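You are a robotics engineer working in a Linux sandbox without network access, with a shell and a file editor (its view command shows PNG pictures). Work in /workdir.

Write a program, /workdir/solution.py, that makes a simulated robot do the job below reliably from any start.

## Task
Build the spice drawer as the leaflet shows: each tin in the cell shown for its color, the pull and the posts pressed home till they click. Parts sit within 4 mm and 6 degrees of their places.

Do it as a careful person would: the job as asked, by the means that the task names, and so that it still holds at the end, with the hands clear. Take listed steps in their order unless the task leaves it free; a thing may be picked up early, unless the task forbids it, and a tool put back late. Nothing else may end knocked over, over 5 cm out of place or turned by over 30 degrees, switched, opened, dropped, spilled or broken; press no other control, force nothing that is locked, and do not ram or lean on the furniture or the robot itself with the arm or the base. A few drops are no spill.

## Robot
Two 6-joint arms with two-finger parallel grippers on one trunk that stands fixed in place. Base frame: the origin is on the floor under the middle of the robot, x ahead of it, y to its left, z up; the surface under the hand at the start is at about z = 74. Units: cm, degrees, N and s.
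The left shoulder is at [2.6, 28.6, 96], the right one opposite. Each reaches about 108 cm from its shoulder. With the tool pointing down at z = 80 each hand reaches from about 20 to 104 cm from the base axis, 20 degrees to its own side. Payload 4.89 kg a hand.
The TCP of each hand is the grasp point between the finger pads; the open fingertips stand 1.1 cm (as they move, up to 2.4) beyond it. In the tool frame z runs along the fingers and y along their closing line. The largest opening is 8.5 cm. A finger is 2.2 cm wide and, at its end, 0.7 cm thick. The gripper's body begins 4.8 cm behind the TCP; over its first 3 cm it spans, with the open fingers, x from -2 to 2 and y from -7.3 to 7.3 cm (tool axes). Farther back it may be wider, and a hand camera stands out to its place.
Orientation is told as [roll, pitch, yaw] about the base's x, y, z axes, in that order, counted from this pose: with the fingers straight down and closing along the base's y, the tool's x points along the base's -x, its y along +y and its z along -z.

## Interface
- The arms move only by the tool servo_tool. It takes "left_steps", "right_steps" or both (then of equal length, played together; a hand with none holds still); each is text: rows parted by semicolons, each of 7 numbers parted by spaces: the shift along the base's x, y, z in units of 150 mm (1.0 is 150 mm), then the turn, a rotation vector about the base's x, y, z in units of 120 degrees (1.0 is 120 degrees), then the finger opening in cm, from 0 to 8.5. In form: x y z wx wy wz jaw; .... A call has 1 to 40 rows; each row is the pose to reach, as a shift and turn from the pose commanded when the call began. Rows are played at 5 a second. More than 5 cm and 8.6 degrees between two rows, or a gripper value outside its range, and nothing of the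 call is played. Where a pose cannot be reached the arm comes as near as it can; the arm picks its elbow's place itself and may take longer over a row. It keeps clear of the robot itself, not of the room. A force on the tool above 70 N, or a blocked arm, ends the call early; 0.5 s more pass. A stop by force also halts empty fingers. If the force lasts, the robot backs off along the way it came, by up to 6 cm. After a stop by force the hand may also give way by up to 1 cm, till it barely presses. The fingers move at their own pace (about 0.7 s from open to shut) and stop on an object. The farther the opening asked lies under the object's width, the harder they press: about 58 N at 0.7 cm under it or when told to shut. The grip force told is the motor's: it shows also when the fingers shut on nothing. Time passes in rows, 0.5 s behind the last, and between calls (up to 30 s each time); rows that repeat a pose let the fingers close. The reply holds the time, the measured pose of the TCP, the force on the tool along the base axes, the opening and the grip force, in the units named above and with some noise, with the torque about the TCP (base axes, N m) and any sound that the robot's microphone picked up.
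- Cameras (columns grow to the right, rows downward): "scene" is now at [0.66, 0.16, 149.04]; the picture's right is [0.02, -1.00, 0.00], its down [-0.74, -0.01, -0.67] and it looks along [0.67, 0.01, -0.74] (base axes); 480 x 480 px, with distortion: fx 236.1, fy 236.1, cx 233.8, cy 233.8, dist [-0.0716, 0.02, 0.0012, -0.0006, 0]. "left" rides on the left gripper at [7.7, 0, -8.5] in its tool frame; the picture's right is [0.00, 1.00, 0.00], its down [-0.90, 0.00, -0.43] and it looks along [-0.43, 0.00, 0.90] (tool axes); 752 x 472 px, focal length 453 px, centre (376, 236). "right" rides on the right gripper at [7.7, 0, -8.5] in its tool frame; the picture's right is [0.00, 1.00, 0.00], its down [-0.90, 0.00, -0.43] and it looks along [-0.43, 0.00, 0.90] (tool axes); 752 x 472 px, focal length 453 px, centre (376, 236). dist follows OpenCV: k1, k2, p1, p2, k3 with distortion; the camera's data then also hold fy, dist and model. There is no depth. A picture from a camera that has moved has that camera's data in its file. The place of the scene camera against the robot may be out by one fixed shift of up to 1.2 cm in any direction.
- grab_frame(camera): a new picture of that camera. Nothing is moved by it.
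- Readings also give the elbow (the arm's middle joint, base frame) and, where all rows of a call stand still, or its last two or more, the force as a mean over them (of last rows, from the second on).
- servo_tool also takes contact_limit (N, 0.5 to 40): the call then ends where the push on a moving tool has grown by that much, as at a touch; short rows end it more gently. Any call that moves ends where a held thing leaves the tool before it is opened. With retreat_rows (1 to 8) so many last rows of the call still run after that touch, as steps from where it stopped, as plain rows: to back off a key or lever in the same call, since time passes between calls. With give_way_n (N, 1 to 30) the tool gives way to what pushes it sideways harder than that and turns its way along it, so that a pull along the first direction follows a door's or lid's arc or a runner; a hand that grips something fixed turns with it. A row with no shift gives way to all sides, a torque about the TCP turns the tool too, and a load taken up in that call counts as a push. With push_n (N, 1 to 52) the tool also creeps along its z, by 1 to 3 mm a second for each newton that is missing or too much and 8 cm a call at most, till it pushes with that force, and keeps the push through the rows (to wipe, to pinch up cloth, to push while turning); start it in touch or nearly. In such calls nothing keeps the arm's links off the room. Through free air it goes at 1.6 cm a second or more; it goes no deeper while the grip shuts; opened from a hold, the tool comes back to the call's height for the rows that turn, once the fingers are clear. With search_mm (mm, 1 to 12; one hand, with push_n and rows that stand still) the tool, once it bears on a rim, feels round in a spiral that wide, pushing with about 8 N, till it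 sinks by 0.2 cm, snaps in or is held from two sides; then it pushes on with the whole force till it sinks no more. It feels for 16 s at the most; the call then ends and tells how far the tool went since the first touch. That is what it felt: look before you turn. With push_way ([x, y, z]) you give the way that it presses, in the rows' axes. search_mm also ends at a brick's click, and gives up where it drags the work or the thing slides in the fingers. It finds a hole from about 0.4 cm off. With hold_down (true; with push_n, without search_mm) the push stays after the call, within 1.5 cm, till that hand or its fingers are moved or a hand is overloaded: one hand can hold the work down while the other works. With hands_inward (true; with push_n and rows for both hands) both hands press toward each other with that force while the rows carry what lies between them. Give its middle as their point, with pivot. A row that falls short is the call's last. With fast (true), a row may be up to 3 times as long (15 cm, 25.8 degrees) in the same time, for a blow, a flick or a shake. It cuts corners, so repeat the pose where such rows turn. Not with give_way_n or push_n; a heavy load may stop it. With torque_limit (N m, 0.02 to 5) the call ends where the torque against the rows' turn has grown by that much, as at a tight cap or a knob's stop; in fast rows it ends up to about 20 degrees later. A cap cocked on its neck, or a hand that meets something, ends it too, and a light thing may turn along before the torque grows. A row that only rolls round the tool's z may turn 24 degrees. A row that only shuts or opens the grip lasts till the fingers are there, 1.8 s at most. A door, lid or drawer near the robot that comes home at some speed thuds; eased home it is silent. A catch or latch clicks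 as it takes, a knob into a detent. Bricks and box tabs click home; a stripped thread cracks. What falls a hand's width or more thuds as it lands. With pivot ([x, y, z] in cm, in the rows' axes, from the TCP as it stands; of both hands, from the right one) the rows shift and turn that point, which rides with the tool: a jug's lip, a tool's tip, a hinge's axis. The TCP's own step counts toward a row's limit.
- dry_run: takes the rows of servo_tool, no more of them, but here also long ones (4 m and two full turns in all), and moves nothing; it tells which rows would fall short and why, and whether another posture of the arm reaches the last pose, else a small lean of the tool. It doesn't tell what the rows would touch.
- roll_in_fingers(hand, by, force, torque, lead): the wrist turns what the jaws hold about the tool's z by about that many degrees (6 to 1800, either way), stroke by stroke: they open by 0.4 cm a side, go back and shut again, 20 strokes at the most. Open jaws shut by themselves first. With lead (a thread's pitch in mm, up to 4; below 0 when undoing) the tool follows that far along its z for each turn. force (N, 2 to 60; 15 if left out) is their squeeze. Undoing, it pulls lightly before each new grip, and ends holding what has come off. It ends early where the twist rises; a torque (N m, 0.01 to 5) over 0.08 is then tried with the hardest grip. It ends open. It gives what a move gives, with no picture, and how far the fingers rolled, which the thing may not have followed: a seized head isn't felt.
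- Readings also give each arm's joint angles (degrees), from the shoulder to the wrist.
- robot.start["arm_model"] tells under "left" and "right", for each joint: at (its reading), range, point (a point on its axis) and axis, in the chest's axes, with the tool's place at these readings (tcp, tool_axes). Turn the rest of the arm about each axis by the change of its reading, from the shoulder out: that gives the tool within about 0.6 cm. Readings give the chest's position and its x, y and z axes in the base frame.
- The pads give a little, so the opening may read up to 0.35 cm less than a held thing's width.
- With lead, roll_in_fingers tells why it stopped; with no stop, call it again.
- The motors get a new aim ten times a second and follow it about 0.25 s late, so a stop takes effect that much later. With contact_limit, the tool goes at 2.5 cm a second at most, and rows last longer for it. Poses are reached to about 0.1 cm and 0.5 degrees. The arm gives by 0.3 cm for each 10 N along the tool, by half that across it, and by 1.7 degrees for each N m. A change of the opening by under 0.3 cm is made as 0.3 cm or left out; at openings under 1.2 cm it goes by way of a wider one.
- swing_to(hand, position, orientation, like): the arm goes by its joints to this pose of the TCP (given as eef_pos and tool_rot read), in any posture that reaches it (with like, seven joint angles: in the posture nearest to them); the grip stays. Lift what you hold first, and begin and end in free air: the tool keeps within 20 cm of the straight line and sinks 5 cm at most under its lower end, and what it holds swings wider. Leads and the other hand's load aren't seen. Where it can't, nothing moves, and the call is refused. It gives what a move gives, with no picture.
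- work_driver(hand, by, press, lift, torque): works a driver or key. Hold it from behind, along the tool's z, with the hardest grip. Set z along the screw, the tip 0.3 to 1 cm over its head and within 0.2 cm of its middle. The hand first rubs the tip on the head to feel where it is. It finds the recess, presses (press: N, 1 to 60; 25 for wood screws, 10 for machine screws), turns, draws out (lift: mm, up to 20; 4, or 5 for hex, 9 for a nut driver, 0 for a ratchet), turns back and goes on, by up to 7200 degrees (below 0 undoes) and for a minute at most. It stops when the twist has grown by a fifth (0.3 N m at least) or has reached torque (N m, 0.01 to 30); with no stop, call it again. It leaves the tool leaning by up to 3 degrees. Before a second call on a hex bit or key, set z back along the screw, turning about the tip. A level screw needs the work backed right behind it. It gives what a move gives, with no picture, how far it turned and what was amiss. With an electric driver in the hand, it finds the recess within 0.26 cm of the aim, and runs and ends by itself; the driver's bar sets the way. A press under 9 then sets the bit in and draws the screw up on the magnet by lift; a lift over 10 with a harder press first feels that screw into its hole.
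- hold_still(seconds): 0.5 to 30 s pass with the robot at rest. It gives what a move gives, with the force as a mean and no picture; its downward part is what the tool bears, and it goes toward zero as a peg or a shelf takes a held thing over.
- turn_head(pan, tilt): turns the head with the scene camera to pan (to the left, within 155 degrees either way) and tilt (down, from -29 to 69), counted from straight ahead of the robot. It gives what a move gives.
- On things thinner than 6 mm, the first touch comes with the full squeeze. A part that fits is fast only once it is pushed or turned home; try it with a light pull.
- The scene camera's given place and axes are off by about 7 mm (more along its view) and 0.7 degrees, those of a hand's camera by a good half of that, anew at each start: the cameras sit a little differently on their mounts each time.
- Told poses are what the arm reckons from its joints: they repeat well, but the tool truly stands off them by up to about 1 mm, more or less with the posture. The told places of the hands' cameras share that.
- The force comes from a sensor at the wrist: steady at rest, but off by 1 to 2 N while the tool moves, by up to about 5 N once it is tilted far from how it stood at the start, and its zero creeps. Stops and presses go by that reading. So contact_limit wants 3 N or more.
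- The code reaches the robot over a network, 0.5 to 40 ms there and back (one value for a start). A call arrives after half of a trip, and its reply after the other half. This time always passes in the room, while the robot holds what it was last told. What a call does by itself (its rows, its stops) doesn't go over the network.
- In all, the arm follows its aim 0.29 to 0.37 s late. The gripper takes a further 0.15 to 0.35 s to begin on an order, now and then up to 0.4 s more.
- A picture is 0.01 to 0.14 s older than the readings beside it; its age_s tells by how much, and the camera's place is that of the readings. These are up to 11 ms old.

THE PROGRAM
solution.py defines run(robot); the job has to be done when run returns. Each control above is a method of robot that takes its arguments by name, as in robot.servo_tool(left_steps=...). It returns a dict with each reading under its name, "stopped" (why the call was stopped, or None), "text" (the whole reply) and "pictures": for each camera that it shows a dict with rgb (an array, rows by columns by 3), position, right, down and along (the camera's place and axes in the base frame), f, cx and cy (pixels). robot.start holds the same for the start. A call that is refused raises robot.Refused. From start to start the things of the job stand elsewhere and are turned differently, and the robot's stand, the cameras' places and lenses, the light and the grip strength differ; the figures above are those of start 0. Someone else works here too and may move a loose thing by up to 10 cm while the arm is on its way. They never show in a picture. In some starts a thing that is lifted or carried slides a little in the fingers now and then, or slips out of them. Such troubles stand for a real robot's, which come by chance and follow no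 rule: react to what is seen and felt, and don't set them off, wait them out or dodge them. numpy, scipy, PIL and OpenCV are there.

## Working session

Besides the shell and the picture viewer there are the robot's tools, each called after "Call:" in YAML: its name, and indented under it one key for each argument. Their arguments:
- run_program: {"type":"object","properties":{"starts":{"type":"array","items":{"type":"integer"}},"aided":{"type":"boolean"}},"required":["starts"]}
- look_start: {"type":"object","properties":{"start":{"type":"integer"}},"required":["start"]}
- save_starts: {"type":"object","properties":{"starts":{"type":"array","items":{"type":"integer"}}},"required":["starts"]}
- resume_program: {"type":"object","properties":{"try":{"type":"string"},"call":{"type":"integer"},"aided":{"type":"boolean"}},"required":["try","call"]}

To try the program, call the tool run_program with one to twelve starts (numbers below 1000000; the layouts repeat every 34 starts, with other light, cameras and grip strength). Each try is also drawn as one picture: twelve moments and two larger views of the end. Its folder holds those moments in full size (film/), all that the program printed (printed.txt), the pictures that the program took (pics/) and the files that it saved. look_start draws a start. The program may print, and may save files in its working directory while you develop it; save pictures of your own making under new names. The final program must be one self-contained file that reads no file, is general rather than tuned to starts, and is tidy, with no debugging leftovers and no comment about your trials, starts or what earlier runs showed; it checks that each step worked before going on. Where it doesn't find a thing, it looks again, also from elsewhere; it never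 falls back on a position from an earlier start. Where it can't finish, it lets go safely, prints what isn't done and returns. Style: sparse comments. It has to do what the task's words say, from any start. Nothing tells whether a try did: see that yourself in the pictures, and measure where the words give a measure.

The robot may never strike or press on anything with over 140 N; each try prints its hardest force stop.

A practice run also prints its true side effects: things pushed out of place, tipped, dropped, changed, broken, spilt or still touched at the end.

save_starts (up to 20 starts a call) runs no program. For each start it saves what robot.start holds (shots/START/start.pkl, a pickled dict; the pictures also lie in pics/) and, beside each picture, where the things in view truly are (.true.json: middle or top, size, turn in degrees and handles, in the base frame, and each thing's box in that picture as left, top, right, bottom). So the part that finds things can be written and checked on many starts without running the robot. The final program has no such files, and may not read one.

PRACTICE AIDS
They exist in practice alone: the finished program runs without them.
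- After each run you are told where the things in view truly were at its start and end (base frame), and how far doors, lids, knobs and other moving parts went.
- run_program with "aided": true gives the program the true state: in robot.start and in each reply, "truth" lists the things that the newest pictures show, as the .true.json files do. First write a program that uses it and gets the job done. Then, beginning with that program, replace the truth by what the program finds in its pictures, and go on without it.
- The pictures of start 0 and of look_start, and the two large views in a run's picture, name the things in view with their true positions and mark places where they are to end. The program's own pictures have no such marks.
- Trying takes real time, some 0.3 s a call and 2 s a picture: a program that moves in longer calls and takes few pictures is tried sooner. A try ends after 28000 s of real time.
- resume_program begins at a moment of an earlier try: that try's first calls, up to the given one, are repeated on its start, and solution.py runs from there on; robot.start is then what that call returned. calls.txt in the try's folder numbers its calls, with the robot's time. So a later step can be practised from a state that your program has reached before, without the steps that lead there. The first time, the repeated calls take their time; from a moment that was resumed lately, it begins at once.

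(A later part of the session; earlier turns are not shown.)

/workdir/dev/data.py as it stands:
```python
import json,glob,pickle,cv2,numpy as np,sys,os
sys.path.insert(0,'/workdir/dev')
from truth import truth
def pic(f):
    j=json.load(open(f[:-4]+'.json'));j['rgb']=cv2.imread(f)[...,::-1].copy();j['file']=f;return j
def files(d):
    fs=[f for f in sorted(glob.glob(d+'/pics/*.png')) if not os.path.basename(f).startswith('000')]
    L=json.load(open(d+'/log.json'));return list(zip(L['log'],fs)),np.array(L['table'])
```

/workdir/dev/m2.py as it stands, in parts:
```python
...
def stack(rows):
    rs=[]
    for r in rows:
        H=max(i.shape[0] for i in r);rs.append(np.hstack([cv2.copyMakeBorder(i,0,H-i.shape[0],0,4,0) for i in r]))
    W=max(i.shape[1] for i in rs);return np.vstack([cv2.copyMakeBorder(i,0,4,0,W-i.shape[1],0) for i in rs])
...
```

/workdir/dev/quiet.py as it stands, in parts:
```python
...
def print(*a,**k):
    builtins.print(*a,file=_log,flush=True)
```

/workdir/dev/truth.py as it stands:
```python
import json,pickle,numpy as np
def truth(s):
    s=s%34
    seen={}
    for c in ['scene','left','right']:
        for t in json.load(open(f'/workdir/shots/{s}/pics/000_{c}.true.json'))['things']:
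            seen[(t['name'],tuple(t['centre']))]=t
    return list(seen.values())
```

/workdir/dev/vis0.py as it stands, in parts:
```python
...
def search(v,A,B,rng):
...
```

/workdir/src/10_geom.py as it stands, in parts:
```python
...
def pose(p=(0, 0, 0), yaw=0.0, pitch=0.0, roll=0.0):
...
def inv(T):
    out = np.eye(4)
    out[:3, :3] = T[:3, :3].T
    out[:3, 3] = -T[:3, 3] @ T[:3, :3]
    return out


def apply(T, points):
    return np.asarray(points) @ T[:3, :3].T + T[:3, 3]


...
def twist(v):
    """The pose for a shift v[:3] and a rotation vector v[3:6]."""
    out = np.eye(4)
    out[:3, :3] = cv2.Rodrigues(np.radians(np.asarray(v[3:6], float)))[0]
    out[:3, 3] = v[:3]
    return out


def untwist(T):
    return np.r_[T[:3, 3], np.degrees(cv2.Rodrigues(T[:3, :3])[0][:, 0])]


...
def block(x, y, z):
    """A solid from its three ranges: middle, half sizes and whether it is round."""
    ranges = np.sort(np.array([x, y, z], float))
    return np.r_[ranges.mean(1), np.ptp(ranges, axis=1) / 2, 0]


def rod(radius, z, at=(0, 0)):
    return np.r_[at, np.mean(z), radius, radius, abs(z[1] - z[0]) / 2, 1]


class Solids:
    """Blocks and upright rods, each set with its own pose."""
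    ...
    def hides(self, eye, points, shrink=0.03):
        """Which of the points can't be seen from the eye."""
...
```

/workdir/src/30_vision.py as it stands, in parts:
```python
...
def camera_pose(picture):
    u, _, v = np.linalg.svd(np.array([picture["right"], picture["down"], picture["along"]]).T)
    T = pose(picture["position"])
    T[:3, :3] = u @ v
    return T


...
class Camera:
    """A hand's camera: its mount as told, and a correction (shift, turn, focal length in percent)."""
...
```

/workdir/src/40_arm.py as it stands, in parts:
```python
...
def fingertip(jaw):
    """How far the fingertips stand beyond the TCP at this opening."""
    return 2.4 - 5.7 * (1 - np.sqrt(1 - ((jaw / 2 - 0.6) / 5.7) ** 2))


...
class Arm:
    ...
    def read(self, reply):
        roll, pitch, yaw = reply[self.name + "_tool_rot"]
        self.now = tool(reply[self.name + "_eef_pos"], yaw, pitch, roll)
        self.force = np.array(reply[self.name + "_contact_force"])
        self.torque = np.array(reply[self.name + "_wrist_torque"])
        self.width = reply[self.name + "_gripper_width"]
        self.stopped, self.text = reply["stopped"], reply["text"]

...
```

View /workdir/tmp/v.png

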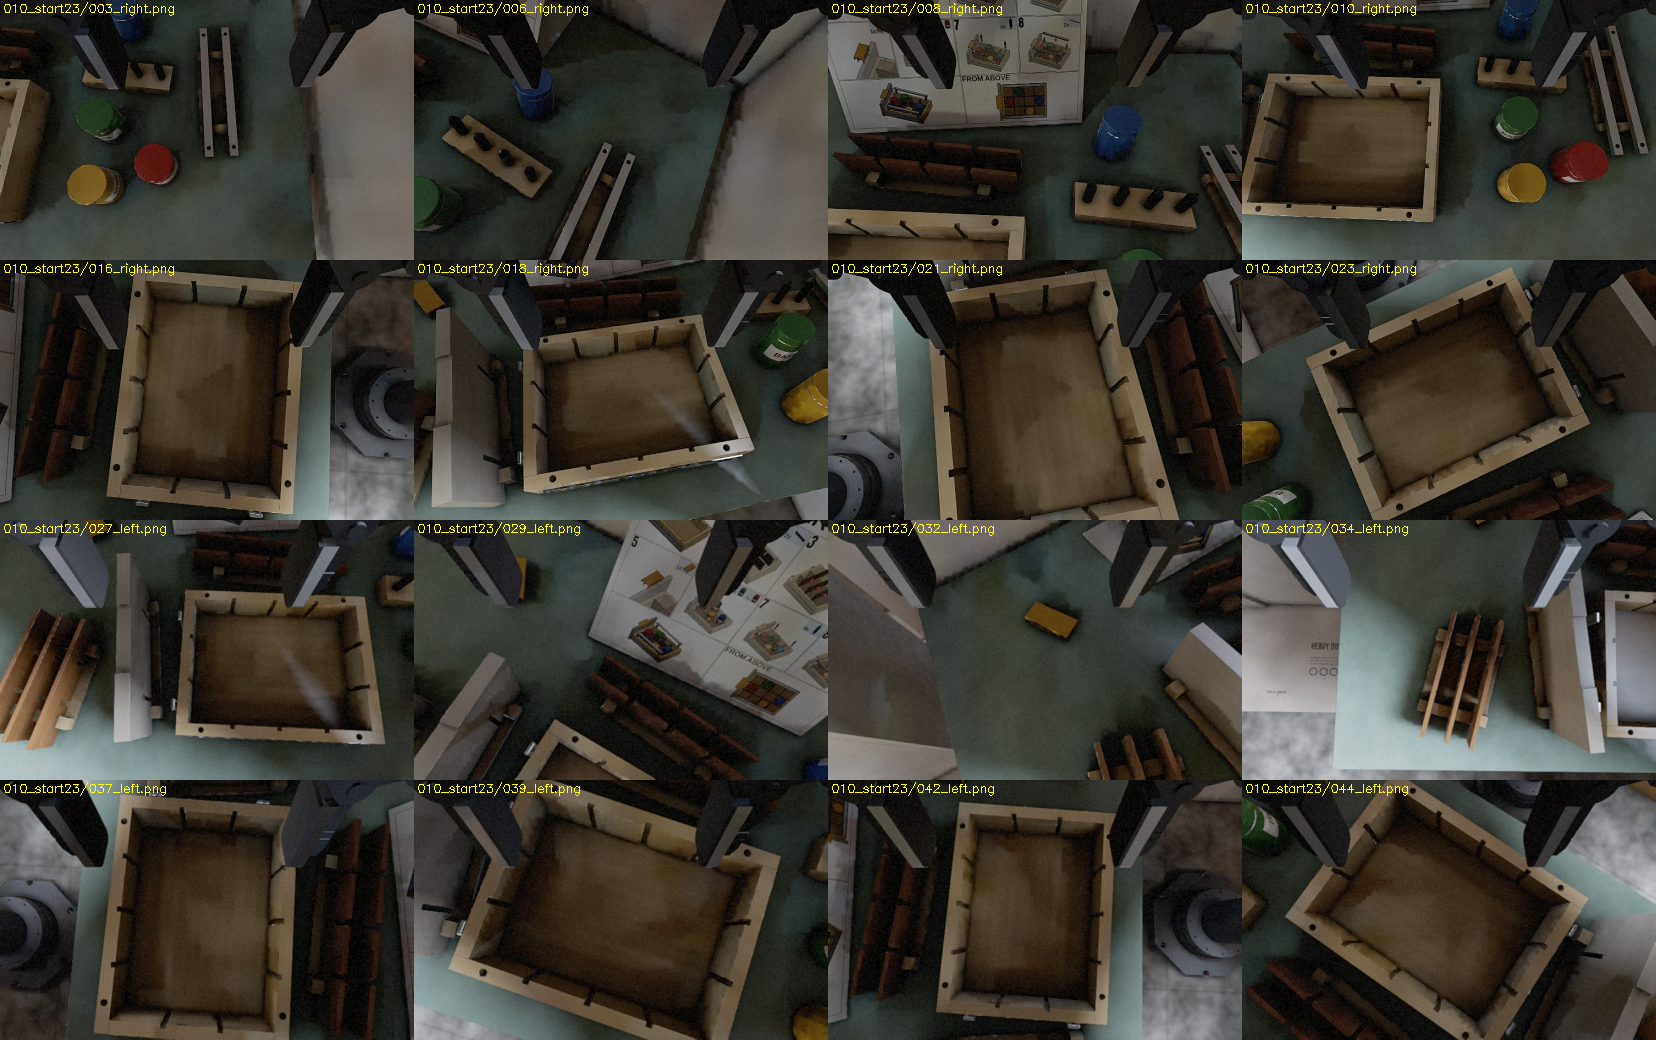

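```bash
cd /workdir; cat > src/20_parts.py <<'EOF'
# ---------------------------------------------------------------- shapes of the parts

def loop(points):
    return list(zip(points, points[1:] + points[:1]))


def rectangle(x, y, z=0.0):
    return loop([(x[0], y[0], z), (x[1], y[0], z), (x[1], y[1], z), (x[0], y[1], z)])


def ring(radius, z=0.0, at=(0, 0)):
    n = int(8 + 6 * radius)
    turns, radius = np.arange(n) * 2 * np.pi / n, radius / np.cos(np.pi / n) ** 0.75
    return loop([(at[0] + radius * np.cos(a), at[1] + radius * np.sin(a), z) for a in turns])


def plate(outline, half, swap=False):
    """The edges of an outline (x, z) drawn out along y, or along x with swap."""
    faces = [[(s * half, u, z) if swap else (u, s * half, z) for u, z in outline] for s in (1, -1)]
    return loop(faces[0]) + loop(faces[1]) + list(zip(*faces))


def notches(places, z, depth):
    way = np.sign(depth)
    cut = [(0.55, 0), (0.35, 0.4 * way), (0.35, depth)]
    return [(x + s * u, z + v) for x in places for s in (-1, 1) for u, v in cut[::-s]]


class Shape:
    """Solids to keep clear of and edges to look for; top is the top's height over the table at the start."""

    def __init__(self, name, top, solids, edges, colour, period=180):
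        self.name, self.top, self.solids, self.colour, self.period = name, top, solids, colour, period
        pieces = []
        for a, b in np.array(edges, float):
            steps = np.linspace(a, b, int(np.linalg.norm(b - a) / 0.9) + 2)
            pieces += zip(steps, steps[1:])
        self.edges = np.array(pieces)
        rows = np.array(solids)
        self.low, self.high = (rows[:, :3] - rows[:, 3:6]).min(0), (rows[:, :3] + rows[:, 3:6]).max(0)

    def outline(self, eye):
        """The edges with the sides of the rods, as seen from a point in the part's frame."""
        out = [self.edges]
        for x, y, z, radius, _, half, is_rod in self.solids:
            away = np.hypot(eye[0] - x, eye[1] - y)
            if is_rod and away > 1.2 * radius:
                for a in np.arctan2(eye[1] - y, eye[0] - x) + np.array([1, -1]) * np.arccos(radius / away):
                    steps = np.linspace((0, 0, -half), (0, 0, half), int(2 * half / 0.6) + 2)
                    steps += (x + radius * np.cos(a), y + radius * np.sin(a), z)
                    out.append(np.stack([steps[:-1], steps[1:]], 1))
        return np.concatenate(out)


COLUMNS, ROWS = (-6.6, 0.0, 6.6), (-3.3, 3.3)
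HOLES = [(x, y) for y in (-10.4, 10.4) for x in (-11.0, 11.0)]


def box_shape():
    def wall(half, across, places):
        slots = [(p + s * 0.34, across + d) for p in places for s, d in ((-1, 0), (-1, 0.5), (1, 0.5), (1, 0))]
        return [(-half, across)] + slots

    side, end = wall(12.9, 9.6, COLUMNS), wall(9.6, 12.9, ROWS)
    inner = side + [(v, -u) for u, v in end]
    inner += [(-x, -y) for x, y in inner]
    edges = rectangle((-14.5, 14.5), (-11.2, 11.2)) + loop([(x, y, 0) for x, y in inner])
    edges += [((x, y, 0), (x, y, -3.5)) for x, y in inner if (abs(x) == 12.9) != (abs(y) == 9.6)]
    solids = [block((-14.5, 14.5), (-11.5, 11.5), (-6.2, -5.4))]
    for s in (1, -1):
        solids += [block((-14.5, 14.5), (9.6 * s, 11.2 * s), (-6.2, 0)), block((12.9 * s, 14.5 * s), (-11.2, 11.2), (-6.2, 0)),
                   block((-15.5, -15.0), (6.2 * s, 7.8 * s), (-4.9, -0.9))]
        edges += rectangle((-15.5, -15.0), (6.2 * s, 7.8 * s), -0.9)
    for hole in HOLES:
        edges += ring(0.43, 0, hole)
    return Shape("box", 6.2, solids, edges, "wood", 360)


def divider_shape(name, half, colour, above=(), below=()):
    outline = ([(-half, -5.0), (-half, 0)] + notches(above, 0, -2.7) + [(half, 0), (half, -5.0), (half - 0.2, -5.4)]
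               + notches(below, -5.4, 2.7)[::-1] + [(0.2 - half, -5.4)])
    solids = []
    for places, z in ((above, (-2.7, 0)), (below, (-5.4, -2.7))):
        ends = [-half] + [x + s * 0.45 for x in places for s in (-1, 1)] + [half]
        solids += [block(ends[k:k + 2], (-0.3, 0.3), z) for k in range(0, len(ends), 2)]
    return Shape(name, 6.0, solids + [block((-half, half), (-0.3, 0.3), (-2.8, -2.6))], plate(outline, 0.3), colour)


def front_shape():
    outline = [(-12.5, -12), (-12.5, 0), (-4.6, 0), (-4.6, -0.3), (4.6, -0.3), (4.6, 0), (12.5, 0), (12.5, -12)]
    slots = [((x + u, 0.9, -11.5), (x + u, 0.9, -6.6)) for x in (-7, 7) for u in (-0.375, 0.375)]
    solids = [block((-12.5, 12.5), (-0.9, 0.9), (-12, -0.3))]
    solids += [block((4.6 * s, 12.5 * s), (-0.9, 0.9), (-0.5, 0)) for s in (1, -1)]
    return Shape("front", 12.6, solids, plate(outline, 0.9) + slots, "white", 360)


def pull_shape():
    legs = [(-1.9, -1.65, -1.0), (-0.51, -0.26, -1.85), (1.65, 1.9, -1.85)]
    outline = [p for a, b, z in legs for p in ((a, -0.25), (a, z), (b, z), (b, -0.25))][1:-1] + [(1.9, 0), (-1.9, 0)]
    solids = [block((-4.5, 4.5), (-1.9, 1.9), (-0.25, 0))] + [block((-4.5, 4.5), (a, b), (z, 0)) for a, b, z in legs]
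    return Shape("pull", 1.85, solids, plate(outline, 4.5, swap=True), "gold", 360)


BOX, FRONT, PULL = box_shape(), front_shape(), pull_shape()
LONG = divider_shape("long divider", 13.35, "walnut", above=COLUMNS)
SHORT = divider_shape("short divider", 10.05, "cherry", below=ROWS)
TINS = {colour: Shape(colour + " tin", 7.8, [rod(2.8, (-7.8, 0))], ring(2.8) + ring(2.8, -7.8), colour, 0)
        for colour in ("blue", "yellow", "green", "red")}
POST = Shape("post", 7.2, [rod(0.3, (-1.2, 0)), rod(0.7, (-4.8, -1.2)), rod(0.39, (-6.0, -4.8))],
             ring(0.3) + ring(0.7, -1.2) + ring(0.7, -4.8), "black", 0)
POST_RACK = Shape("post rack", 2.4, [block((-8, 8), (-2.4, 2.4), (-2.4, 0))], rectangle((-8, 8), (-2.4, 2.4)), "wood")
RAIL = Shape("rail", 2.6, [block((-12.5, 12.5), (-0.7, 0.7), (-1, 0))],
             plate([(-12.5, -1), (-12.5, 0), (12.5, 0), (12.5, -1)], 0.7) + ring(0.35, 0, (11, 0)) + ring(0.35, 0, (-11, 0)),
             "metal")
EOF
cat >> src/30_vision.py <<'EOF'


def finger_blocks(jaw):
    tip, half = fingertip(jaw), jaw / 2
    return [block((-x, x), (s * (half + a), s * (half + b)), (tip - c, tip - d)) for s in (1, -1)
            for x, a, b, c, d in ((1.3, -0.1, 1.1, 2.0, -0.2), (1.3, -0.1, 1.8, 4.5, 0.8), (1.7, 0.0, 4.5, 7.5, 3.0))]


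class View:
    """A picture of a hand's camera."""

    def __init__(self, picture, camera, jaw):
        self.camera, self.fingers = camera, finger_blocks(jaw)
        self.hand = camera_pose(picture) @ inv(camera.mount)
        self.image = cv2.GaussianBlur(picture["rgb"].astype(np.float32), (0, 0), 0.8)
        self.told_focal, self.centre = picture["f"], np.array([picture["cx"], picture["cy"]]) - 0.5
        self.size = np.array(self.image.shape[1::-1])

    @property
    def eye(self):
        return self.hand @ self.camera.mount @ twist(self.camera.error)

    @property
    def focal(self):
        return self.told_focal * (1 + self.camera.error[6] / 100)

    def project(self, points):
        seen = apply(inv(self.eye), points)
        return seen[..., :2] / np.maximum(seen[..., 2:], 0.5) * self.focal + self.centre

    def at(self, pixels, image=None):
        grid = pixels.astype(np.float32).reshape(len(pixels), -1, 2)
        values = cv2.remap(self.image if image is None else image, grid, None, cv2.INTER_LINEAR)
        return values.reshape(pixels.shape[:-1] + values.shape[2:])

    def shows(self, points, around=()):
        pixels = self.project(points)
        seen = np.all((pixels > 5) & (pixels < self.size - 6), axis=1)
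        seen[seen] = ~Solids([(self.hand, self.fingers), *around]).hides(self.eye[:3, 3], points[seen])
        return seen


class Edges:
    """A shape's visible edges in a view: how they move with its pose, and the contrast found across them."""

    def __init__(self, view, shape, T, around, reach=np.zeros(6)):
        edges = shape.outline(apply(inv(T), view.eye[:3, 3]))
        ends = view.project(apply(T, edges))
        keep = np.linalg.norm(ends[:, 1] - ends[:, 0], axis=1) > 2
        keep[keep] = view.shows(apply(T, edges[keep].mean(1)), [(T, shape.solids), *around])
        self.points, ends = edges[keep].mean(1), ends[keep]
        along = ends[:, 1] - ends[:, 0]
        normal = along[:, ::-1] * (-1, 1) / np.linalg.norm(along, axis=1, keepdims=True)
        relative = inv(view.eye) @ T
        seen = apply(relative, self.points)
        radial = np.sum(normal * seen[:, :2], axis=1) / seen[:, 2]
        push = np.c_[normal, -radial] * view.focal / seen[:, 2:]
        local = push @ relative[:3, :3]
        self.by_pose = np.c_[local, np.radians(np.cross(self.points, local))]
        self.by_camera = np.c_[-push, -np.radians(np.cross(seen, push)), radial * view.focal / 100]
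        self.span = int(min(90, 7 + (np.abs(self.by_pose) @ reach).max(initial=0)))
        self.offsets = np.arange(-self.span, self.span + 0.1, 0.5)
        self.slope = self.strength = np.zeros((0, len(self.offsets)), np.float32)
        self.pixels = ends.mean(1)
        if len(ends):
            spots = ends[:, None, 0] + along[:, None] * np.linspace(0.12, 0.88, 7)[:, None]
            across = np.arange(-self.span - 1, self.span + 1.1, 0.5)[:, None]
            pixels = spots[:, :, None] + normal[:, None, None] * across
            colours = view.at(np.clip(pixels, 0, view.size - 1)).mean(1)
            self.slope = np.linalg.norm(colours[:, 4:] - colours[:, :-4], axis=2)
            sharp = np.maximum(self.slope - cv2.blur(self.slope, (17, 1)), 0)
            self.strength = sharp ** 2 / (sharp ** 2 + (1.5 + 0.03 * colours[:, 2:-2].mean(2)) ** 2)

    def peaks(self, within):
        """The offset of the nearest strong edge, and how much it counts."""
        slope = self.slope
        top = (slope[:, 1:-1] >= slope[:, :-2]) & (slope[:, 1:-1] > slope[:, 2:])
        worth = top * self.strength[:, 1:-1] * slope[:, 1:-1] ** 0.5 * np.exp(-(self.offsets[1:-1] / within) ** 2)
        rows, k = np.arange(len(slope)), worth.argmax(1) + 1
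        a, b, c = slope[rows, k - 1], slope[rows, k], slope[rows, k + 1]
        offset = self.offsets[k] + 0.25 * np.clip((a - c) / np.minimum(a - 2 * b + c, -1e-6), -1, 1)
        return offset, self.strength[rows, k] * top[rows, k - 1] * (np.abs(offset) < 2 * within)

    def match(self):
        offset, weight = self.peaks(1.2)
        return weight * np.exp(-(offset / 1.2) ** 2)


def best_shift(sets, reach):
    """The change of pose within reach that lays the most edges on contrast, by a beam search."""
    span = max(e.span for e in sets)
    strength = np.concatenate([np.pad(e.strength, ((0, 0), (2 * (span - e.span) + 1,) * 2)) for e in sets])
    moves = np.concatenate([e.by_pose for e in sets])
    thin = slice(None, None, len(moves) // 500 + 1)
    strength, moves = strength[thin], moves[thin]
    gain, half, cells = np.quantile(np.abs(moves), 0.85, axis=0), reach.copy(), np.zeros((1, 6))
    while True:
        k = np.argmax(half * gain)
        done = half[k] * gain[k] < 0.5
        if not done:
            half[k] /= 2
            cells = np.r_[cells - half[k] * np.eye(6)[k], cells + half[k] * np.eye(6)[k]]
        if done or len(cells) > 2000:
            width = 2 * int(1.2 * np.linalg.norm(half * gain)) + 1
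            wide = cv2.blur(cv2.dilate(strength, np.ones((1, width), np.uint8)), (width, 1))
            wide[:, [0, -1]] = 0
            index = np.clip(2 * (cells @ moves.T + span) + 1.5, 0, wide.shape[1] - 1).astype(int)
            score = wide[np.arange(len(moves)), index].sum(1)
            score *= 1 - 0.04 * np.sum((cells / np.maximum(reach, 1e-6)) ** 2, axis=1)
            cells = cells[np.argsort(-score)[:1000]]
        if done:
            return cells[0]


def solve(moves, offsets, weights, mean, spread, scale):
    """Robust least squares with a prior; gives the step and its covariance."""
    step, prior = np.zeros(len(mean)), 1 / np.maximum(spread, 1e-6) ** 2
    for width in (3 * scale, 2 * scale, scale, scale):
        w = weights / (1 + ((offsets - moves @ step) / width) ** 2) / 0.6 ** 2
        covariance = np.linalg.inv((moves.T * w) @ moves + np.diag(prior))
        step = covariance @ ((moves.T * w) @ offsets + prior * mean)
    return step, covariance


class Fit:
    """A shape's pose in some views, searched within reach (shifts and turns in its own frame) of a guess."""

    def __init__(self, shape, guess, views, reach, around=(), spread=None):
        reach = np.array(reach, float)
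        spread = reach if spread is None else np.array(spread, float)
        self.pose, self.quality, self.seen, self.doubt = guess, 0.0, 0, spread
        sets = [Edges(v, shape, guess, around, reach) for v in views]
        views = [v for v, e in zip(views, sets) if len(e.points)]
        if sum(len(e.points) for e in sets) < 6:
            return
        total = best_shift(sets, reach)
        for within in (2.5, 1.8, 1.4, 0):
            self.pose = guess @ twist(total)
            sets = [Edges(v, shape, self.pose, around) for v in views]
            if within:
                offsets, weights = np.concatenate([e.peaks(within) for e in sets], axis=1)
                step, covariance = solve(np.concatenate([e.by_pose for e in sets]), offsets, weights, -total, spread, within / 3)
                total = total + step
        self.match = np.concatenate([e.match() for e in sets])
        self.seen, self.quality = len(self.match), self.match.sum() / max(len(self.match), 1)
        self.doubt = np.sqrt(np.diag(covariance))


def calibrate(camera, box, views, around):
    """Finds the camera's correction from views of the box out of several directions; gives the box's pose."""
    camera.error = np.zeros(7)
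    poses = [Fit(BOX, box, [v], (1.6, 1.6, 1.0, 0, 0, 3), around).pose for v in views]
    spread = np.array([3, 3, 0.15, 0.03, 0.03, 5, 0.5, 0.5, 0.5, 0.7, 0.7, 0.7, 1.5])
    level = box
    for within in (3, 0, 0, 2.5, 1.8, 1.4, 1.4):
        if within == 3:
            sets = [Edges(v, BOX, T, around) for v, T in zip(views, poses)]
            found = [(v.project(apply(T, e.points)), e.points, e.match()) for v, T, e in zip(views, poses, sets)]
            continue
        rows = []
        for view, (pixels, points, weight) in zip(views, found):
            if within:
                edges = Edges(view, BOX, box, around)
                rows.append(np.c_[edges.by_pose, edges.by_camera, np.transpose(edges.peaks(within))])
            else:
                for axis in np.eye(2):
                    moves = pixel_moves(view, box, points, np.tile(axis, (len(points), 1)))
                    rows.append(np.c_[moves, (pixels - view.project(apply(box, points))) @ axis, weight])
        rows = np.concatenate(rows)
        mean = -np.r_[untwist(inv(level) @ box), camera.error]
        step = solve(rows[:, :13], rows[:, 13], rows[:, 14] / 4, mean, spread, within / 3 or 3)[0]
        box, camera.error = box @ twist(step), camera.error + step[6:]
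    return box
EOF
python3 - <<'EOF'
p='/workdir/src/30_vision.py';s=open(p).read()
old=s[s.index("        relative = inv(view.eye) @ T\n"):s.index("        self.span = int(min(90")]
s=s.replace(old,"        self.by_pose, self.by_camera = np.split(pixel_moves(view, T, self.points, normal), [6], axis=1)\n")
s=s.replace('''class Edges:''','''def pixel_moves(view, T, points, directions):
    """How far a part's points move along these picture directions with its pose and the camera's correction."""
    relative = inv(view.eye) @ T
    seen = apply(relative, points)
    radial = np.sum(directions * seen[:, :2], axis=1) / seen[:, 2]
    push = np.c_[directions, -radial] * view.focal / seen[:, 2:]
    local = push @ relative[:3, :3]
    return np.c_[local, np.radians(np.cross(points, local)), -push, -np.radians(np.cross(seen, push)), radial * view.focal / 100]


class Edges:''')
open(p,'w').write(s)
EOF
cat >> dev/data.py <<'EOF'
sys.path.insert(0,'/workdir')
import types
def load():
    m=types.ModuleType('S');exec(compile(''.join(open(f).read()+'\n' for f in sorted(glob.glob('/workdir/src/*.py'))),'src','exec'),m.__dict__);return m
S=load()
np.set_printoptions(precision=2,suppress=True,linewidth=200)
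def num(d): return int(d.rstrip('/').split('start')[-1])
def views(d):
    st=pickle.load(open(f'/workdir/shots/{num(d)}/start.pkl','rb'));cams={h:S.Camera(st,h) for h in ('left','right')}
    fs,table=files(d);out=[]
    for t,f in fs:
        v=S.View(pic(f),cams['left' if 'left' in f else 'right'],8.5);v.tag=t;v.file=f;out.append(v)
    return out,cams,table
def true_things(n):
    out=[];names={'salt':'blue','curry':'yellow','basil':'green','paprika':'red'};posts=[]
    for t in truth(n):
        c=np.array(t['centre']);w=t['yaw'];k=t['name']
        mk=lambda sh,dw=0:S.pose((*c[:2],74+sh.top),w+dw)
        if 'box' in k: out.append((S.BOX,mk(S.BOX)@S.pose((.5,0,0))))
        elif 'long' in k: out.append((S.LONG,mk(S.LONG)))
        elif 'short' in k: out.append((S.SHORT,mk(S.SHORT)))
        elif 'front' in k: out.append((S.FRONT,mk(S.FRONT,-90)))
        elif 'pull' in k: out.append((S.PULL,mk(S.PULL,-90)))
        elif 'tin' in k: sh=S.TINS[names[k.split()[0]]];out.append((sh,mk(sh)))
        elif 'gallery' in k: out.append((S.RAIL,mk(S.RAIL)))
        elif 'post' in k: posts.append(mk(S.POST))
    P=max(posts,key=lambda T:T[1,3])
    out+=[(S.POST,P@S.pose((4.2*i,0,0))) for i in range(4)]+[(S.POST_RACK,P@S.pose((6.3,0,-4.8)))]
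    return out
def overlay(v,items,around=(),sc=2,g=0.6):
    im=cv2.resize(pic(v.file)['rgb'][...,::-1],None,fx=sc,fy=sc,interpolation=cv2.INTER_CUBIC);im=(255*(im/255.)**g).astype(np.uint8)
    for sh,T in items:
        e=S.Edges(v,sh,T,[(U,s.solids) for s,U in items if U is not T]+list(around))
        for p,m in zip(e.pixels,e.match()):
            cv2.circle(im,tuple(np.round(((p+.5)*sc-.5)*16).astype(int)),16,(0,255,0) if m>.4 else (0,0,255),-1,cv2.LINE_AA,4)
    return np.ascontiguousarray(im[::-1,::-1])
EOF
cat > dev/t_cal.py <<'EOF'
from data import *
import time
for d in sorted(glob.glob('/workdir/runs/010_*')):
    V,cams,table=views(d);tt=true_things(num(d));box=tt[0][1] if tt[0][0] is S.BOX else [T for s,T in tt if s is S.BOX][0]
    around=[(T,s.solids) for s,T in tt if s is S.FRONT]
    for h,c in cams.items():
        t=time.time();vs=[v for v in V if v.camera is c and v.tag=='box']
        B=S.calibrate(c,box,vs,around);t=time.time()-t
        fits=[S.Fit(S.BOX,B,[v],(.3,.3,0,0,0,.5),around) for v in V if v.camera is c and v.tag!='leaflet']
        dev=np.array([S.untwist(S.inv(B)@f.pose)[[0,1,5]] for f in fits if f.seen>120])
        print(num(d),h[0],c.error,'box',S.untwist(S.inv(box)@B),'q',np.array([f.quality for f in fits[-4:]]),'dev',abs(dev).max(0),round(t,1))
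    pickle.dump({h:c.error for h,c in cams.items()},open(f'/workdir/tmp/cal{num(d)}.pkl','wb'))
EOF
cd dev; python3 t_cal.py
```

```text
0 l [ 0.74  0.17  0.57 -0.39  0.12 -0.35  0.12] box [ 0.19  0.07  0.05  0.01 -0.01  0.23] q [0.8  0.81 0.81 0.8 ] dev [0.04 0.04 0.02] 0.5
0 r [-0.15 -0.11  0.41  0.23  0.31 -0.71  0.12] box [-0.22 -0.04  0.04  0.    0.02  1.15] q [0.8  0.79 0.8  0.81] dev [0.03 0.2  0.07] 0.4
1 l [ 0.05  0.12 -0.55  0.1   0.21  0.08  0.31] box [ 0.17  0.09 -0.04 -0.   -0.    0.2 ] q [0.86 0.87 0.85 0.85] dev [0.02 0.1  0.03] 0.4
1 r [-0.48  0.2  -0.1   0.37  0.   -0.15 -0.1 ] box [-0.07 -0.03  0.   -0.    0.    0.5 ] q [0.85 0.86 0.86 0.83] dev [0.01 0.01 0.02] 0.4
11 l [-0.08 -0.34  0.51  0.09  0.3  -0.32  0.6 ] box [ 0.06 -0.    0.04  0.02  0.    0.65] q [0.87 0.88 0.87 0.86] dev [0.04 0.08 0.05] 0.4
11 r [-0.09  0.18  0.01  0.2  -0.08 -0.35 -0.44] box [ 0.15  0.07  0.02  0.02 -0.01  0.86] q [0.86 0.86 0.89 0.88] dev [0.04 0.15 0.07] 0.4
19 l [-0.15  0.22  0.66  0.05 -0.04 -0.21  0.01] box [ 0.02  0.12 -0.09 -0.    0.01  0.02] q [0.87 0.85 0.92 0.92] dev [0.01 0.01 0.02] 0.4
19 r [ 0.32  0.03  0.08 -0.08  0.25  0.29  0.04] box [-0.12 -0.02 -0.03 -0.01 -0.   -0.05] q [0.89 0.91 0.89 0.88] dev [0.03 0.04 0.03] 0.3
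2 l [-0.39 -0.14 -0.78  0.45 -0.19  0.31 -0.09] box [-0.06  0.1  -0.04  0.   -0.01 -0.02] q [0.93 0.92 0.93 0.92] dev [0.18 0.26 0.03] 0.4
2 r [-0.12 -0.14 -1.02  0.46  0.16 -0.18  0.11] box [-0.04 -0.08 -0.    0.   -0.01  0.65] q [0.9  0.83 0.93 0.91] dev [0.18 0.05 0.04] 0.4
21 l [ 0.22  0.07 -0.38 -0.11 -0.01  0.22 -0.52] box [ 0.1  -0.02 -0.03  0.    0.   -0.14] q [0.88 0.89 0.85 0.88] dev [0.06 0.12 0.01] 0.3
21 r [ 0.16 -0.02  0.66 -0.15  0.06 -0.92 -0.32] box [ 0.01  0.1   0.05 -0.01 -0.01  0.65] q [0.91 0.9  0.91 0.87] dev [0.27 0.08 0.05] 0.4
23 l [-0.52  0.03 -0.29 -0.13 -0.34 -0.34  0.61] box [-0.05  0.06 -0.06  0.01 -0.    0.65] q [0.74 0.82 0.8  0.82] dev [0.05 0.32 0.03] 0.4
23 r [ 0.14 -0.01 -1.35  0.25  0.05  0.12 -0.16] box [ 0.11 -0.08  0.03 -0.   -0.01  0.71] q [0.83 0.86 0.85 0.87] dev [0.1  0.24 0.02] 0.4
24 l [ 0.07 -0.14 -0.11  0.43 -0.01  0.28 -0.45] box [-0.12 -0.01 -0.02 -0.   -0.   -0.43] q [0.87 0.87 0.89 0.87] dev [0.06 0.07 0.04] 0.3
24 r [-0.01 -0.01  0.27  0.29  0.14 -0.22 -0.09] box [ 0.05 -0.13  0.07 -0.   -0.    0.1 ] q [0.88 0.84 0.86 0.85] dev [0.08 0.02 0.01] 0.4
25 l [-0.13  0.41  0.2   0.06 -0.21  0.28 -0.12] box [ 0.06  0.12  0.02  0.    0.   -0.18] q [0.89 0.92 0.9  0.88] dev [0.16 0.1  0.06] 0.4
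25 r [-0.02  0.18 -0.04 -0.11 -0.1   0.52 -0.36] box [ 0.01 -0.11 -0.04 -0.   -0.   -0.14] q [0.92 0.87 0.92 0.88] dev [0.02 0.05 0.05] 0.4
3 l [ 0.28 -0.27 -0.78 -0.03 -0.14  0.02  0.23] box [ 0.01  0.12 -0.06  0.    0.   -0.  ] q [0.86 0.9  0.88 0.88] dev [0.01 0.   0.01] 0.4
3 r [ 0.23  0.63  0.27  0.02 -0.32  0.22  0.29] box [-0.1  -0.22 -0.02 -0.01  0.01 -0.52] q [0.85 0.85 0.9  0.84] dev [0.06 0.14 0.07] 0.4
31 l [ 0.13  0.19  0.29 -0.47 -0.29  0.76  0.14] box [ 0.11  0.04  0.01  0.01  0.01 -0.71] q [0.9  0.93 0.89 0.91] dev [0.38 0.21 0.03] 0.4
31 r [-0.05  0.18  0.67 -0.46  0.71 -1.27  3.4 ] box [-0.32  0.12 -0.27  0.    0.    1.23] q [0.64 0.83 0.47 0.66] dev [0.41 0.36 0.41] 0.4
33 l [-0.21  0.14 -0.96  0.02  0.42  0.13 -0.01] box [ 0.12 -0.01 -0.15 -0.02  0.01  0.29] q [0.85 0.88 0.84 0.86] dev [0.11 0.08 0.01] 0.4
33 r [ 0.24  0.19  0.48 -0.01  0.16  0.24  0.17] box [-0.06 -0.02  0.06 -0.01 -0.    0.46] q [0.85 0.87 0.84 0.88] dev [0.03 0.11 0.02] 0.3
```

```bash
cd /workdir; python3 - <<'EOF'
p='/workdir/src/30_vision.py';s=open(p).read()
s=s[:s.index("def calibrate(")]+'''def calibrate(camera, box, views, around):
    """Corrects the camera from views of the box out of several directions, and gives the box's pose."""
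    spread = np.array([3, 3, 0.15, 0.03, 0.03, 5, 0.4, 0.4, 0.6, 0.5, 0.5, 0.5, 0.6])
    level = box
    for reach in ((1.8, 1.8, 1.6, 0.6, 0.6, 3), (0.6, 0.6, 0.4, 0.2, 0.2, 1)):
        fits = [(v, Fit(BOX, box, [v], reach, around)) for v in views]
        fits = [(v, f) for v, f in fits if f.seen > 60 and f.quality > 0.55]
        for _ in range(3 if fits else 0):
            rows = []
            for view, fit in fits:
                points = Edges(view, BOX, fit.pose, around).points
                off = view.project(apply(fit.pose, points)) - view.project(apply(box, points))
                for axis in np.eye(2):
                    moves = pixel_moves(view, box, points, np.tile(axis, (len(points), 1)))
                    rows.append(np.c_[moves, off @ axis, np.full(len(points), 0.1)])
            rows = np.concatenate(rows)
            step = solve(rows[:, :13], rows[:, 13], rows[:, 14], -np.r_[untwist(inv(level) @ box), camera.error], spread, 2.0)[0]
            box, camera.error = box @ twist(step), camera.error + step[6:]
    return box, [v for v, _ in fits]
'''
open(p,'w').write(s)
EOF
cd dev; sed -i "s/ and v.tag=='box'\]/ and v.tag!='leaflet']/; s/B=S.calibrate(c,box,vs,around)/B,used=S.calibrate(c,box,vs,around)/; s/round(t,1))/round(t,1),len(used))/" t_cal.py; python3 t_cal.py
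```

```text
0 l [ 2.21  0.61  2.16 -1.01  0.46 -0.88  0.2 ] box [ 0.19  0.08 -0.07  0.01 -0.02  0.17] q [0.26 0.17 0.25 0.15] dev [0.37 0.17 0.63] 1.1 0
0 r [ 0.18  0.39 -0.99 -0.57 -0.45 -0.21 -0.47] box [-0.22 -0.05  0.07  0.    0.05  0.33] q [0.23 0.3  0.25 0.26] dev [0.24 0.34 0.45] 1.1 6
1 l [-0.15 -0.19  1.33 -0.09 -0.71  0.78 -1.09] box [ 0.17  0.1   0.09 -0.    0.01  0.57] q [0.2  0.15 0.2  0.32] dev [0.35 0.28 1.33] 1.0 6
1 r [-1.41  0.55 -0.45  1.05 -0.04 -0.4  -0.06] box [-0.07 -0.03  0.03 -0.01  0.01  0.49] q [0.24 0.31 0.25 0.25] dev [0.27 0.42 0.41] 0.9 0
11 l [ 0.13 -0.29  1.37  0.04  0.84  0.39  0.49] box [-0.11 -0.14  0.1   0.   -0.    0.48] q [0.27 0.28 0.34 0.3 ] dev [0.39 0.42 0.61] 1.0 1
11 r [ 0.32 -0.36  0.01 -0.3   0.16 -0.19  0.41] box [ 0.16  0.06 -0.09  0.06 -0.01  0.41] q [0.6  0.38 0.21 0.34] dev [0.29 0.53 0.39] 1.0 6
19 l [-0.52  0.68  2.17  0.15 -0.02 -0.69 -0.43] box [ 0.02  0.12 -0.09 -0.    0.01  0.02] q [0.42 0.33 0.37 0.22] dev [0.24 0.26 0.68] 0.8 0
19 r [ 0.06  0.46  0.82  5.44 -2.4  -0.05  0.44] box [ 0.14 -0.79 -0.15 -0.02 -0.04 -0.17] q [0.12 0.16 0.13 0.09] dev [0.2  0.39 0.77] 1.2 3
2 l [-1.21 -0.42 -2.17  1.38 -0.44 -0.18  0.46] box [-0.06  0.11 -0.14  0.01 -0.01  0.37] q [0.23 0.26 0.23 0.27] dev [0.33 0.29 0.6 ] 1.1 0
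2 r [-0.34 -0.28 -2.66  1.63  0.45  0.19 -0.65] box [-0.04 -0.07 -0.01 -0.01 -0.02  0.41] q [0.32 0.17 0.22 0.27] dev [0.09 0.4  0.29] 1.0 0
21 l [-0.31  0.07  1.56  0.84 -0.65 -0.83 -1.34] box [ 0.1  -0.03 -0.16  0.    0.02 -0.19] q [0.29 0.2  0.31 0.14] dev [0.42 0.36 0.92] 1.0 7
21 r [-0.05  0.04 -1.41  0.36  0.03  0.23 -0.35] box [ 0.07  0.42 -0.03 -0.   -0.   -0.04] q [0.28 0.24 0.24 0.19] dev [0.35 0.4  0.54] 0.9 2
23 l [-1.45  0.08 -0.69 -0.36 -1.22  0.42  1.1 ] box [-0.05  0.06 -0.05  0.03 -0.02  0.17] q [0.3  0.15 0.24 0.16] dev [0.43 0.22 0.58] 1.0 0
23 r [ 0.13 -0.18 -3.62  0.42  0.6   2.34 -1.67] box [ 0.11 -0.09  0.04  0.03 -0.02  0.05] q [0.2  0.25 0.19 0.21] dev [0.36 0.39 0.63] 0.9 0
24 l [-0.    0.01  0.02 -0.74 -0.46 -0.05 -0.05] box [-0.15 -0.46  0.   -0.    0.   -0.54] q [0.24 0.3  0.68 0.26] dev [0.39 0.49 0.4 ] 0.9 1
24 r [-0.06  0.08 -0.83 -0.74 -0.23 -0.51  0.36] box [ 0.05 -0.13  0.04 -0.   -0.01 -0.32] q [0.32 0.33 0.28 0.24] dev [0.37 0.31 0.75] 1.1 7
25 l [ 0.52 -1.28 -0.97 -0.44  0.33  0.07 -0.19] box [ 0.06  0.14 -0.03 -0.01 -0.02  0.21] q [0.23 0.2  0.22 0.21] dev [0.38 0.37 0.35] 1.1 4
25 r [ 0.17 -0.58  0.94  0.5   0.14 -0.67  0.12] box [ 0.01 -0.11  0.15 -0.01 -0.01  0.14] q [0.26 0.22 0.27 0.29] dev [0.33 0.42 0.88] 1.0 6
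3 l [ 0.83 -0.76 -1.8   0.03 -0.44 -0.03  0.21] box [ 0.01  0.12 -0.18  0.    0.01  0.03] q [0.34 0.31 0.36 0.26] dev [0.38 0.23 0.18] 1.0 0
3 r [ 0.   -0.    0.15 -0.04 -0.16 -0.    0.07] box [ 0.13 -0.25  0.01 -0.    0.    0.55] q [0.31 0.7  0.7  0.33] dev [0.39 0.57 0.9 ] 1.0 1
31 l [ 0.4   0.57  0.94 -1.4  -0.83 -0.07  0.71] box [ 0.11  0.05 -0.02  0.02  0.01  0.08] q [0.28 0.17 0.26 0.16] dev [0.33 0.27 0.32] 1.1 0
31 r [ 1.18  2.57  5.71  1.05 -0.67 -0.22 -2.47] box [-0.11  0.09 -0.03 -0.02 -0.01  0.  ] q [0.22 0.19 0.27 0.16] dev [0.23 0.51 0.79] 1.0 0
33 l [-2.19  0.29  2.93  0.02 -1.04 -0.34  1.09] box [-0.96 -0.52 -0.94  0.01  0.   -0.06] q [0.15 0.23 0.12 0.19] dev [0.36 0.41 0.32] 1.0 2
33 r [-0.    0.09 -0.88  0.1  -0.32 -0.11 -0.24] box [ 0.49 -0.83 -0.06 -0.   -0.   -1.14] q [0.14 0.25 0.17 0.19] dev [0.3  0.19 1.3 ] 0.9 1
```

```bash
cd /workdir; python3 - <<'EOF'
p='/workdir/src/30_vision.py';s=open(p).read()
s=s[:s.index("def calibrate(")]+'''def calibrate(camera, box, views, around):
    """Corrects the camera from views of the box out of several directions; gives the box's pose and the views used."""
    spread = np.array([3, 3, 0.15, 0.03, 0.03, 5, 0.4, 0.4, 0.6, 0.5, 0.5, 0.5, 0.6])
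    level = box
    for reach in ((1.8, 1.8, 1.6, 0.6, 0.6, 3), (0.6, 0.6, 0.4, 0.2, 0.2, 1)):
        fits = [(v, Fit(BOX, box, [v], reach, around)) for v in views]
        found = [(v, Edges(v, BOX, f.pose, around)) for v, f in fits if f.seen > 100 and f.quality > 0.55]
        for _ in range(3 if found else 0):
            rows = []
            for view, edges in found:
                off = edges.pixels - view.project(apply(box, edges.points))
                for axis in np.eye(2):
                    moves = pixel_moves(view, box, edges.points, np.tile(axis, (len(off), 1)))
                    rows.append(np.c_[moves, off @ axis, np.full(len(off), 0.1)])
            rows = np.concatenate(rows)
            mean = -np.r_[untwist(inv(level) @ box), camera.error]
            step = solve(rows[:, :13], rows[:, 13], rows[:, 14], mean, spread, 2.0)[0]
            box, camera.error = box @ twist(step), camera.error + step[6:]
    return box, [v for v, _ in found]
'''
s=s.replace("        self.pixels = ends.mean(1)\n","        self.pixels = view.project(apply(T, self.points))\n")
s=s.replace("self.by_pose, self.by_camera = np.split(pixel_moves(view, T, self.points, normal), [6], axis=1)","self.moves = pixel_moves(view, T, self.points, normal)[:, :6]").replace("by_pose","moves")
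open(p,'w').write(s)
EOF
cd dev; python3 t_cal.py
```

```text
0 l [ 0.7   0.21  0.66 -0.31  0.2  -0.3   0.15] box [ 0.19  0.08 -0.06  0.01 -0.01  0.19] q [0.8  0.81 0.81 0.79] dev [0.02 0.02 0.03] 1.1 6
0 r [-0.08 -0.12  0.31  0.23  0.2   0.08  0.31] box [-0.22 -0.05  0.08 -0.01  0.05  0.34] q [0.8  0.8  0.8  0.81] dev [0.01 0.02 0.06] 1.0 6
1 l [-0.    0.11 -0.64  0.08  0.3  -0.32  0.54] box [ 0.17  0.1  -0.01 -0.   -0.01  0.6 ] q [0.86 0.87 0.85 0.85] dev [0.01 0.01 0.03] 0.9 5
1 r [-0.48  0.2  -0.15  0.37 -0.   -0.13 -0.01] box [-0.07 -0.03  0.03 -0.    0.01  0.47] q [0.84 0.86 0.86 0.83] dev [0.01 0.01 0.02] 0.9 5
11 l [-0.03 -0.29  0.63  0.18  0.21 -0.08  0.21] box [ 0.05 -0.01  0.02  0.05 -0.01  0.4 ] q [0.86 0.88 0.87 0.86] dev [0.02 0.01 0.04] 1.0 6
11 r [-0.1   0.15  0.1   0.16 -0.08  0.11 -0.35] box [ 0.16  0.06 -0.09  0.05 -0.01  0.41] q [0.86 0.86 0.89 0.89] dev [0.01 0.01 0.05] 1.0 6
19 l [-0.17  0.22  0.7   0.04 -0.01 -0.24 -0.12] box [ 0.02  0.12 -0.1  -0.    0.01  0.04] q [0.87 0.85 0.91 0.92] dev [0.01 0.01 0.02] 0.7 4
19 r [ 0.33  0.02  0.17 -0.08  0.23  0.13 -0.14] box [-0.12 -0.02 -0.08 -0.02 -0.01  0.12] q [0.89 0.9  0.89 0.88] dev [0.01 0.01 0.04] 1.2 6
2 l [-0.42 -0.14 -0.78  0.47 -0.13 -0.07  0.24] box [-0.06  0.11 -0.13  0.01 -0.02  0.38] q [0.92 0.92 0.93 0.92] dev [0.01 0.01 0.02] 0.9 7
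2 r [-0.12 -0.08 -0.94  0.57  0.16  0.06 -0.11] box [-0.04 -0.07 -0.01 -0.01 -0.01  0.41] q [0.9  0.83 0.92 0.91] dev [0.04 0.02 0.06] 0.8 6
21 l [ 0.04 -0.01 -0.52 -0.23  0.28  0.26  0.45] box [ 0.1  -0.03 -0.17  0.01  0.01 -0.15] q [0.86 0.89 0.86 0.88] dev [0.03 0.04 0.06] 0.8 6
21 r [ 0.18 -0.02  0.68 -0.13  0.02 -0.14 -0.3 ] box [ 0.01  0.09  0.02 -0.   -0.02 -0.13] q [0.91 0.9  0.9  0.88] dev [0.02 0.02 0.05] 0.7 5
23 l [-0.48  0.02 -0.28 -0.13 -0.41  0.13  0.44] box [-0.05  0.05 -0.03  0.03 -0.02  0.16] q [0.75 0.81 0.79 0.82] dev [0.03 0.03 0.02] 0.9 6
23 r [ 0.04 -0.05 -1.28  0.16  0.21  0.83 -0.52] box [ 0.11 -0.09  0.06  0.03 -0.02  0.02] q [0.8  0.85 0.83 0.86] dev [0.03 0.02 0.02] 0.9 6
24 l [-0.01 -0.16 -0.2   0.4   0.13  0.16  0.01] box [-0.11 -0.01 -0.06  0.   -0.   -0.29] q [0.86 0.86 0.9  0.87] dev [0.02 0.02 0.02] 0.7 5
24 r [ 0.01 -0.01  0.29  0.29  0.1   0.18 -0.08] box [ 0.05 -0.13  0.04 -0.    0.01 -0.3 ] q [0.89 0.84 0.86 0.85] dev [0.02 0.02 0.02] 0.8 7
25 l [-0.23  0.43  0.21  0.14 -0.03 -0.02  0.26] box [ 0.06  0.13 -0.09 -0.01  0.    0.14] q [0.88 0.91 0.89 0.88] dev [0.03 0.02 0.03] 0.9 6
25 r [-0.05  0.17 -0.27 -0.19 -0.06  0.23 -0.21] box [ 0.01 -0.11  0.15  0.   -0.01  0.15] q [0.92 0.87 0.92 0.88] dev [0.01 0.02 0.05] 0.8 6
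3 l [ 0.29 -0.26 -0.65  0.   -0.16 -0.01  0.18] box [ 0.01  0.12 -0.17 -0.    0.01  0.03] q [0.85 0.9  0.88 0.88] dev [0.01 0.   0.01] 0.8 6
3 r [ 0.25  0.64  0.28  0.03 -0.34 -0.45  0.4 ] box [-0.1  -0.21 -0.05 -0.03  0.02  0.13] q [0.84 0.86 0.89 0.83] dev [0.01 0.01 0.06] 0.9 6
31 l [ 0.13  0.19  0.27 -0.47 -0.27 -0.05  0.26] box [ 0.11  0.05 -0.    0.01  0.01  0.1 ] q [0.91 0.93 0.89 0.91] dev [0.03 0.02 0.05] 0.9 6
31 r [ 0.36  0.73  1.62  0.18 -0.2  -0.16 -0.33] box [-0.1   0.09 -0.    0.01 -0.01  0.08] q [0.92 0.92 0.91 0.91] dev [0.01 0.01 0.02] 1.0 6
33 l [-0.21  0.18 -1.    0.08  0.43  0.33 -0.03] box [ 0.12 -0.01 -0.11 -0.02  0.01  0.1 ] q [0.84 0.89 0.84 0.85] dev [0.01 0.02 0.02] 1.0 7
33 r [ 0.24  0.19  0.51 -0.01  0.16  0.66  0.05] box [-0.06 -0.03  0.06 -0.01  0.01  0.04] q [0.84 0.87 0.84 0.88] dev [0.01 0.01 0.02] 0.8 5
```

```bash
cd /workdir/dev; sed -i 's/0.4, 0.4, 0.6, 0.5, 0.5, 0.5, 0.6/0.4, 0.4, 0.8, 0.5, 0.5, 0.5, 0.6/; s/((1.8, 1.8, 1.6, 0.6, 0.6, 3)/((2.0, 2.0, 2.4, 0.8, 0.8, 3)/' ../src/30_vision.py; python3 t_cal.py | awk '{print $1,$2,$NF}' | tr '\n' ';'; cat >> data.py <<'EOF'
def calviews(d):
    V,cams,table=views(d)
    for h,e in pickle.load(open(f'/workdir/tmp/cal{num(d)}.pkl','rb')).items(): cams[h].error=e
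    return V,cams,table
EOF
cat > t_col.py <<'EOF'
from data import *
import collections
st=collections.defaultdict(list)
for d in sorted(glob.glob('/workdir/runs/010_*')):
    V,cams,table=calviews(d);tt=true_things(num(d));allS=[(T,s.solids) for s,T in tt]
    for v in V:
        if v.tag!='survey': continue
        G=S.apply(table,np.array([(x,y,0.) for x in range(-33,33,2) for y in range(-58,58,2)]))
        Gv=G[v.shows(G)];c=np.log(v.at(v.project(Gv))[:,0] +4) if False else np.log(v.at(v.project(Gv)[:,None])[:,0]+4)
        f=lambda c:np.c_[c[:,0]-c[:,1],c[:,2]-c[:,1],c[:,1]]
        F=f(c);ref=np.median(F[F[:,0]<np.quantile(F[:,0],.45)],0);st['ref'].append(ref)
        Gt=G[v.shows(G,allS)&(S.apply(S.inv(table),G)[:,0]<12)];st['table']+=list((f(np.log(v.at(v.project(Gt)[:,None])[:,0]+4))-ref)[::20])
        for s,T in tt:
            if s is S.BOX: P=[(x,y,0) for x in(-8,-3,3,8) for y in(-10.4,10.4)]
            elif s is S.POST: P=[(0,0,-1.3)]
            elif s is S.POST_RACK: P=[(x,y,0) for x in(-4.2,0,4.2) for y in(-1.7,1.7)]
            else: P=[(x*s.high[0],0,0) for x in(-.7,-.3,.3,.7)]
            P=S.apply(T,np.array(P,float));P=P[v.shows(P,[a for a in allS if a[0] is not T])]
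            if len(P): st[s.name].append(np.median(f(np.log(v.at(v.project(P)[:,None])[:,0]+4)),0)-ref)
print()
for k,a in st.items():
    a=np.array(a);print('%-14s'%k,len(a),*[np.quantile(a[:,i],[.02,.15,.5,.85,.98]) for i in range(3)])
EOF
python3 t_col.py
```

```text
0 l 6;0 r 6;1 l 5;1 r 5;11 l 6;11 r 6;19 l 4;19 r 6;2 l 7;2 r 6;21 l 6;21 r 5;23 l 6;23 r 6;24 l 5;24 r 7;25 l 6;25 r 6;3 l 6;3 r 6;31 l 6;31 r 6;33 l 7;33 r 5;
ref            96 [-0.44 -0.24 -0.19 -0.15 -0.12] [-0.24 -0.19 -0.08 -0.03  0.05] [3.1  3.3  3.82 4.56 4.88]
table          1444 [-0.08 -0.02  0.02  0.16  0.51] [-0.35 -0.12 -0.    0.05  0.16] [-2.06 -1.   -0.07  0.41  1.19]
red tin        25 [0.45 0.79 1.49 1.73 1.77] [-0.13 -0.09 -0.02  0.06  0.11] [-0.9  -0.82 -0.57  0.26  0.58]
yellow tin     28 [0.19 0.41 0.48 0.56 0.58] [-1.51 -1.31 -1.14 -0.89 -0.21] [-0.21  0.35  0.71  0.88  1.06]
blue tin       25 [-0.45 -0.41 -0.34 -0.27 -0.1 ] [0.31 0.54 0.72 0.81 0.85] [-0.9  -0.29 -0.1   0.25  0.57]
rail           75 [0.12 0.17 0.23 0.28 0.34] [-0.03  0.05  0.08  0.13  0.18] [-0.19  0.57  0.79  1.15  1.93]
post           141 [-0.02  0.08  0.17  0.26  0.41] [-0.1   0.07  0.18  0.3   0.44] [-2.6  -2.05 -1.47 -1.11 -0.69]
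post rack      48 [0.27 0.29 0.39 0.44 0.52] [-0.35 -0.31 -0.2  -0.13 -0.08] [-0.1   0.26  0.41  0.74  1.49]
green tin      31 [-0.52 -0.43 -0.36 -0.25 -0.13] [-0.76 -0.68 -0.57 -0.4  -0.17] [-1.09 -0.3   0.19  0.4   0.91]
box            52 [0.17 0.21 0.28 0.35 0.41] [-0.25 -0.21 -0.12 -0.06  0.  ] [0.45 0.66 0.88 1.21 1.59]
long divider   106 [0.46 0.52 0.62 0.74 0.79] [-0.36 -0.32 -0.22 -0.14 -0.08] [-1.48 -0.85 -0.53 -0.24  0.33]
short divider  120 [0.46 0.5  0.56 0.65 0.76] [-0.58 -0.48 -0.39 -0.28 -0.21] [-0.62 -0.26  0.03  0.26  0.78]
front          41 [0.13 0.16 0.21 0.24 0.27] [0.   0.02 0.05 0.12 0.21] [0.27 0.41 0.67 0.83 1.26]
pull           43 [0.47 0.5  0.55 0.63 0.71] [-1.46 -1.32 -1.2  -1.07 -0.9 ] [-0.83 -0.5  -0.17  0.16  0.53]
```

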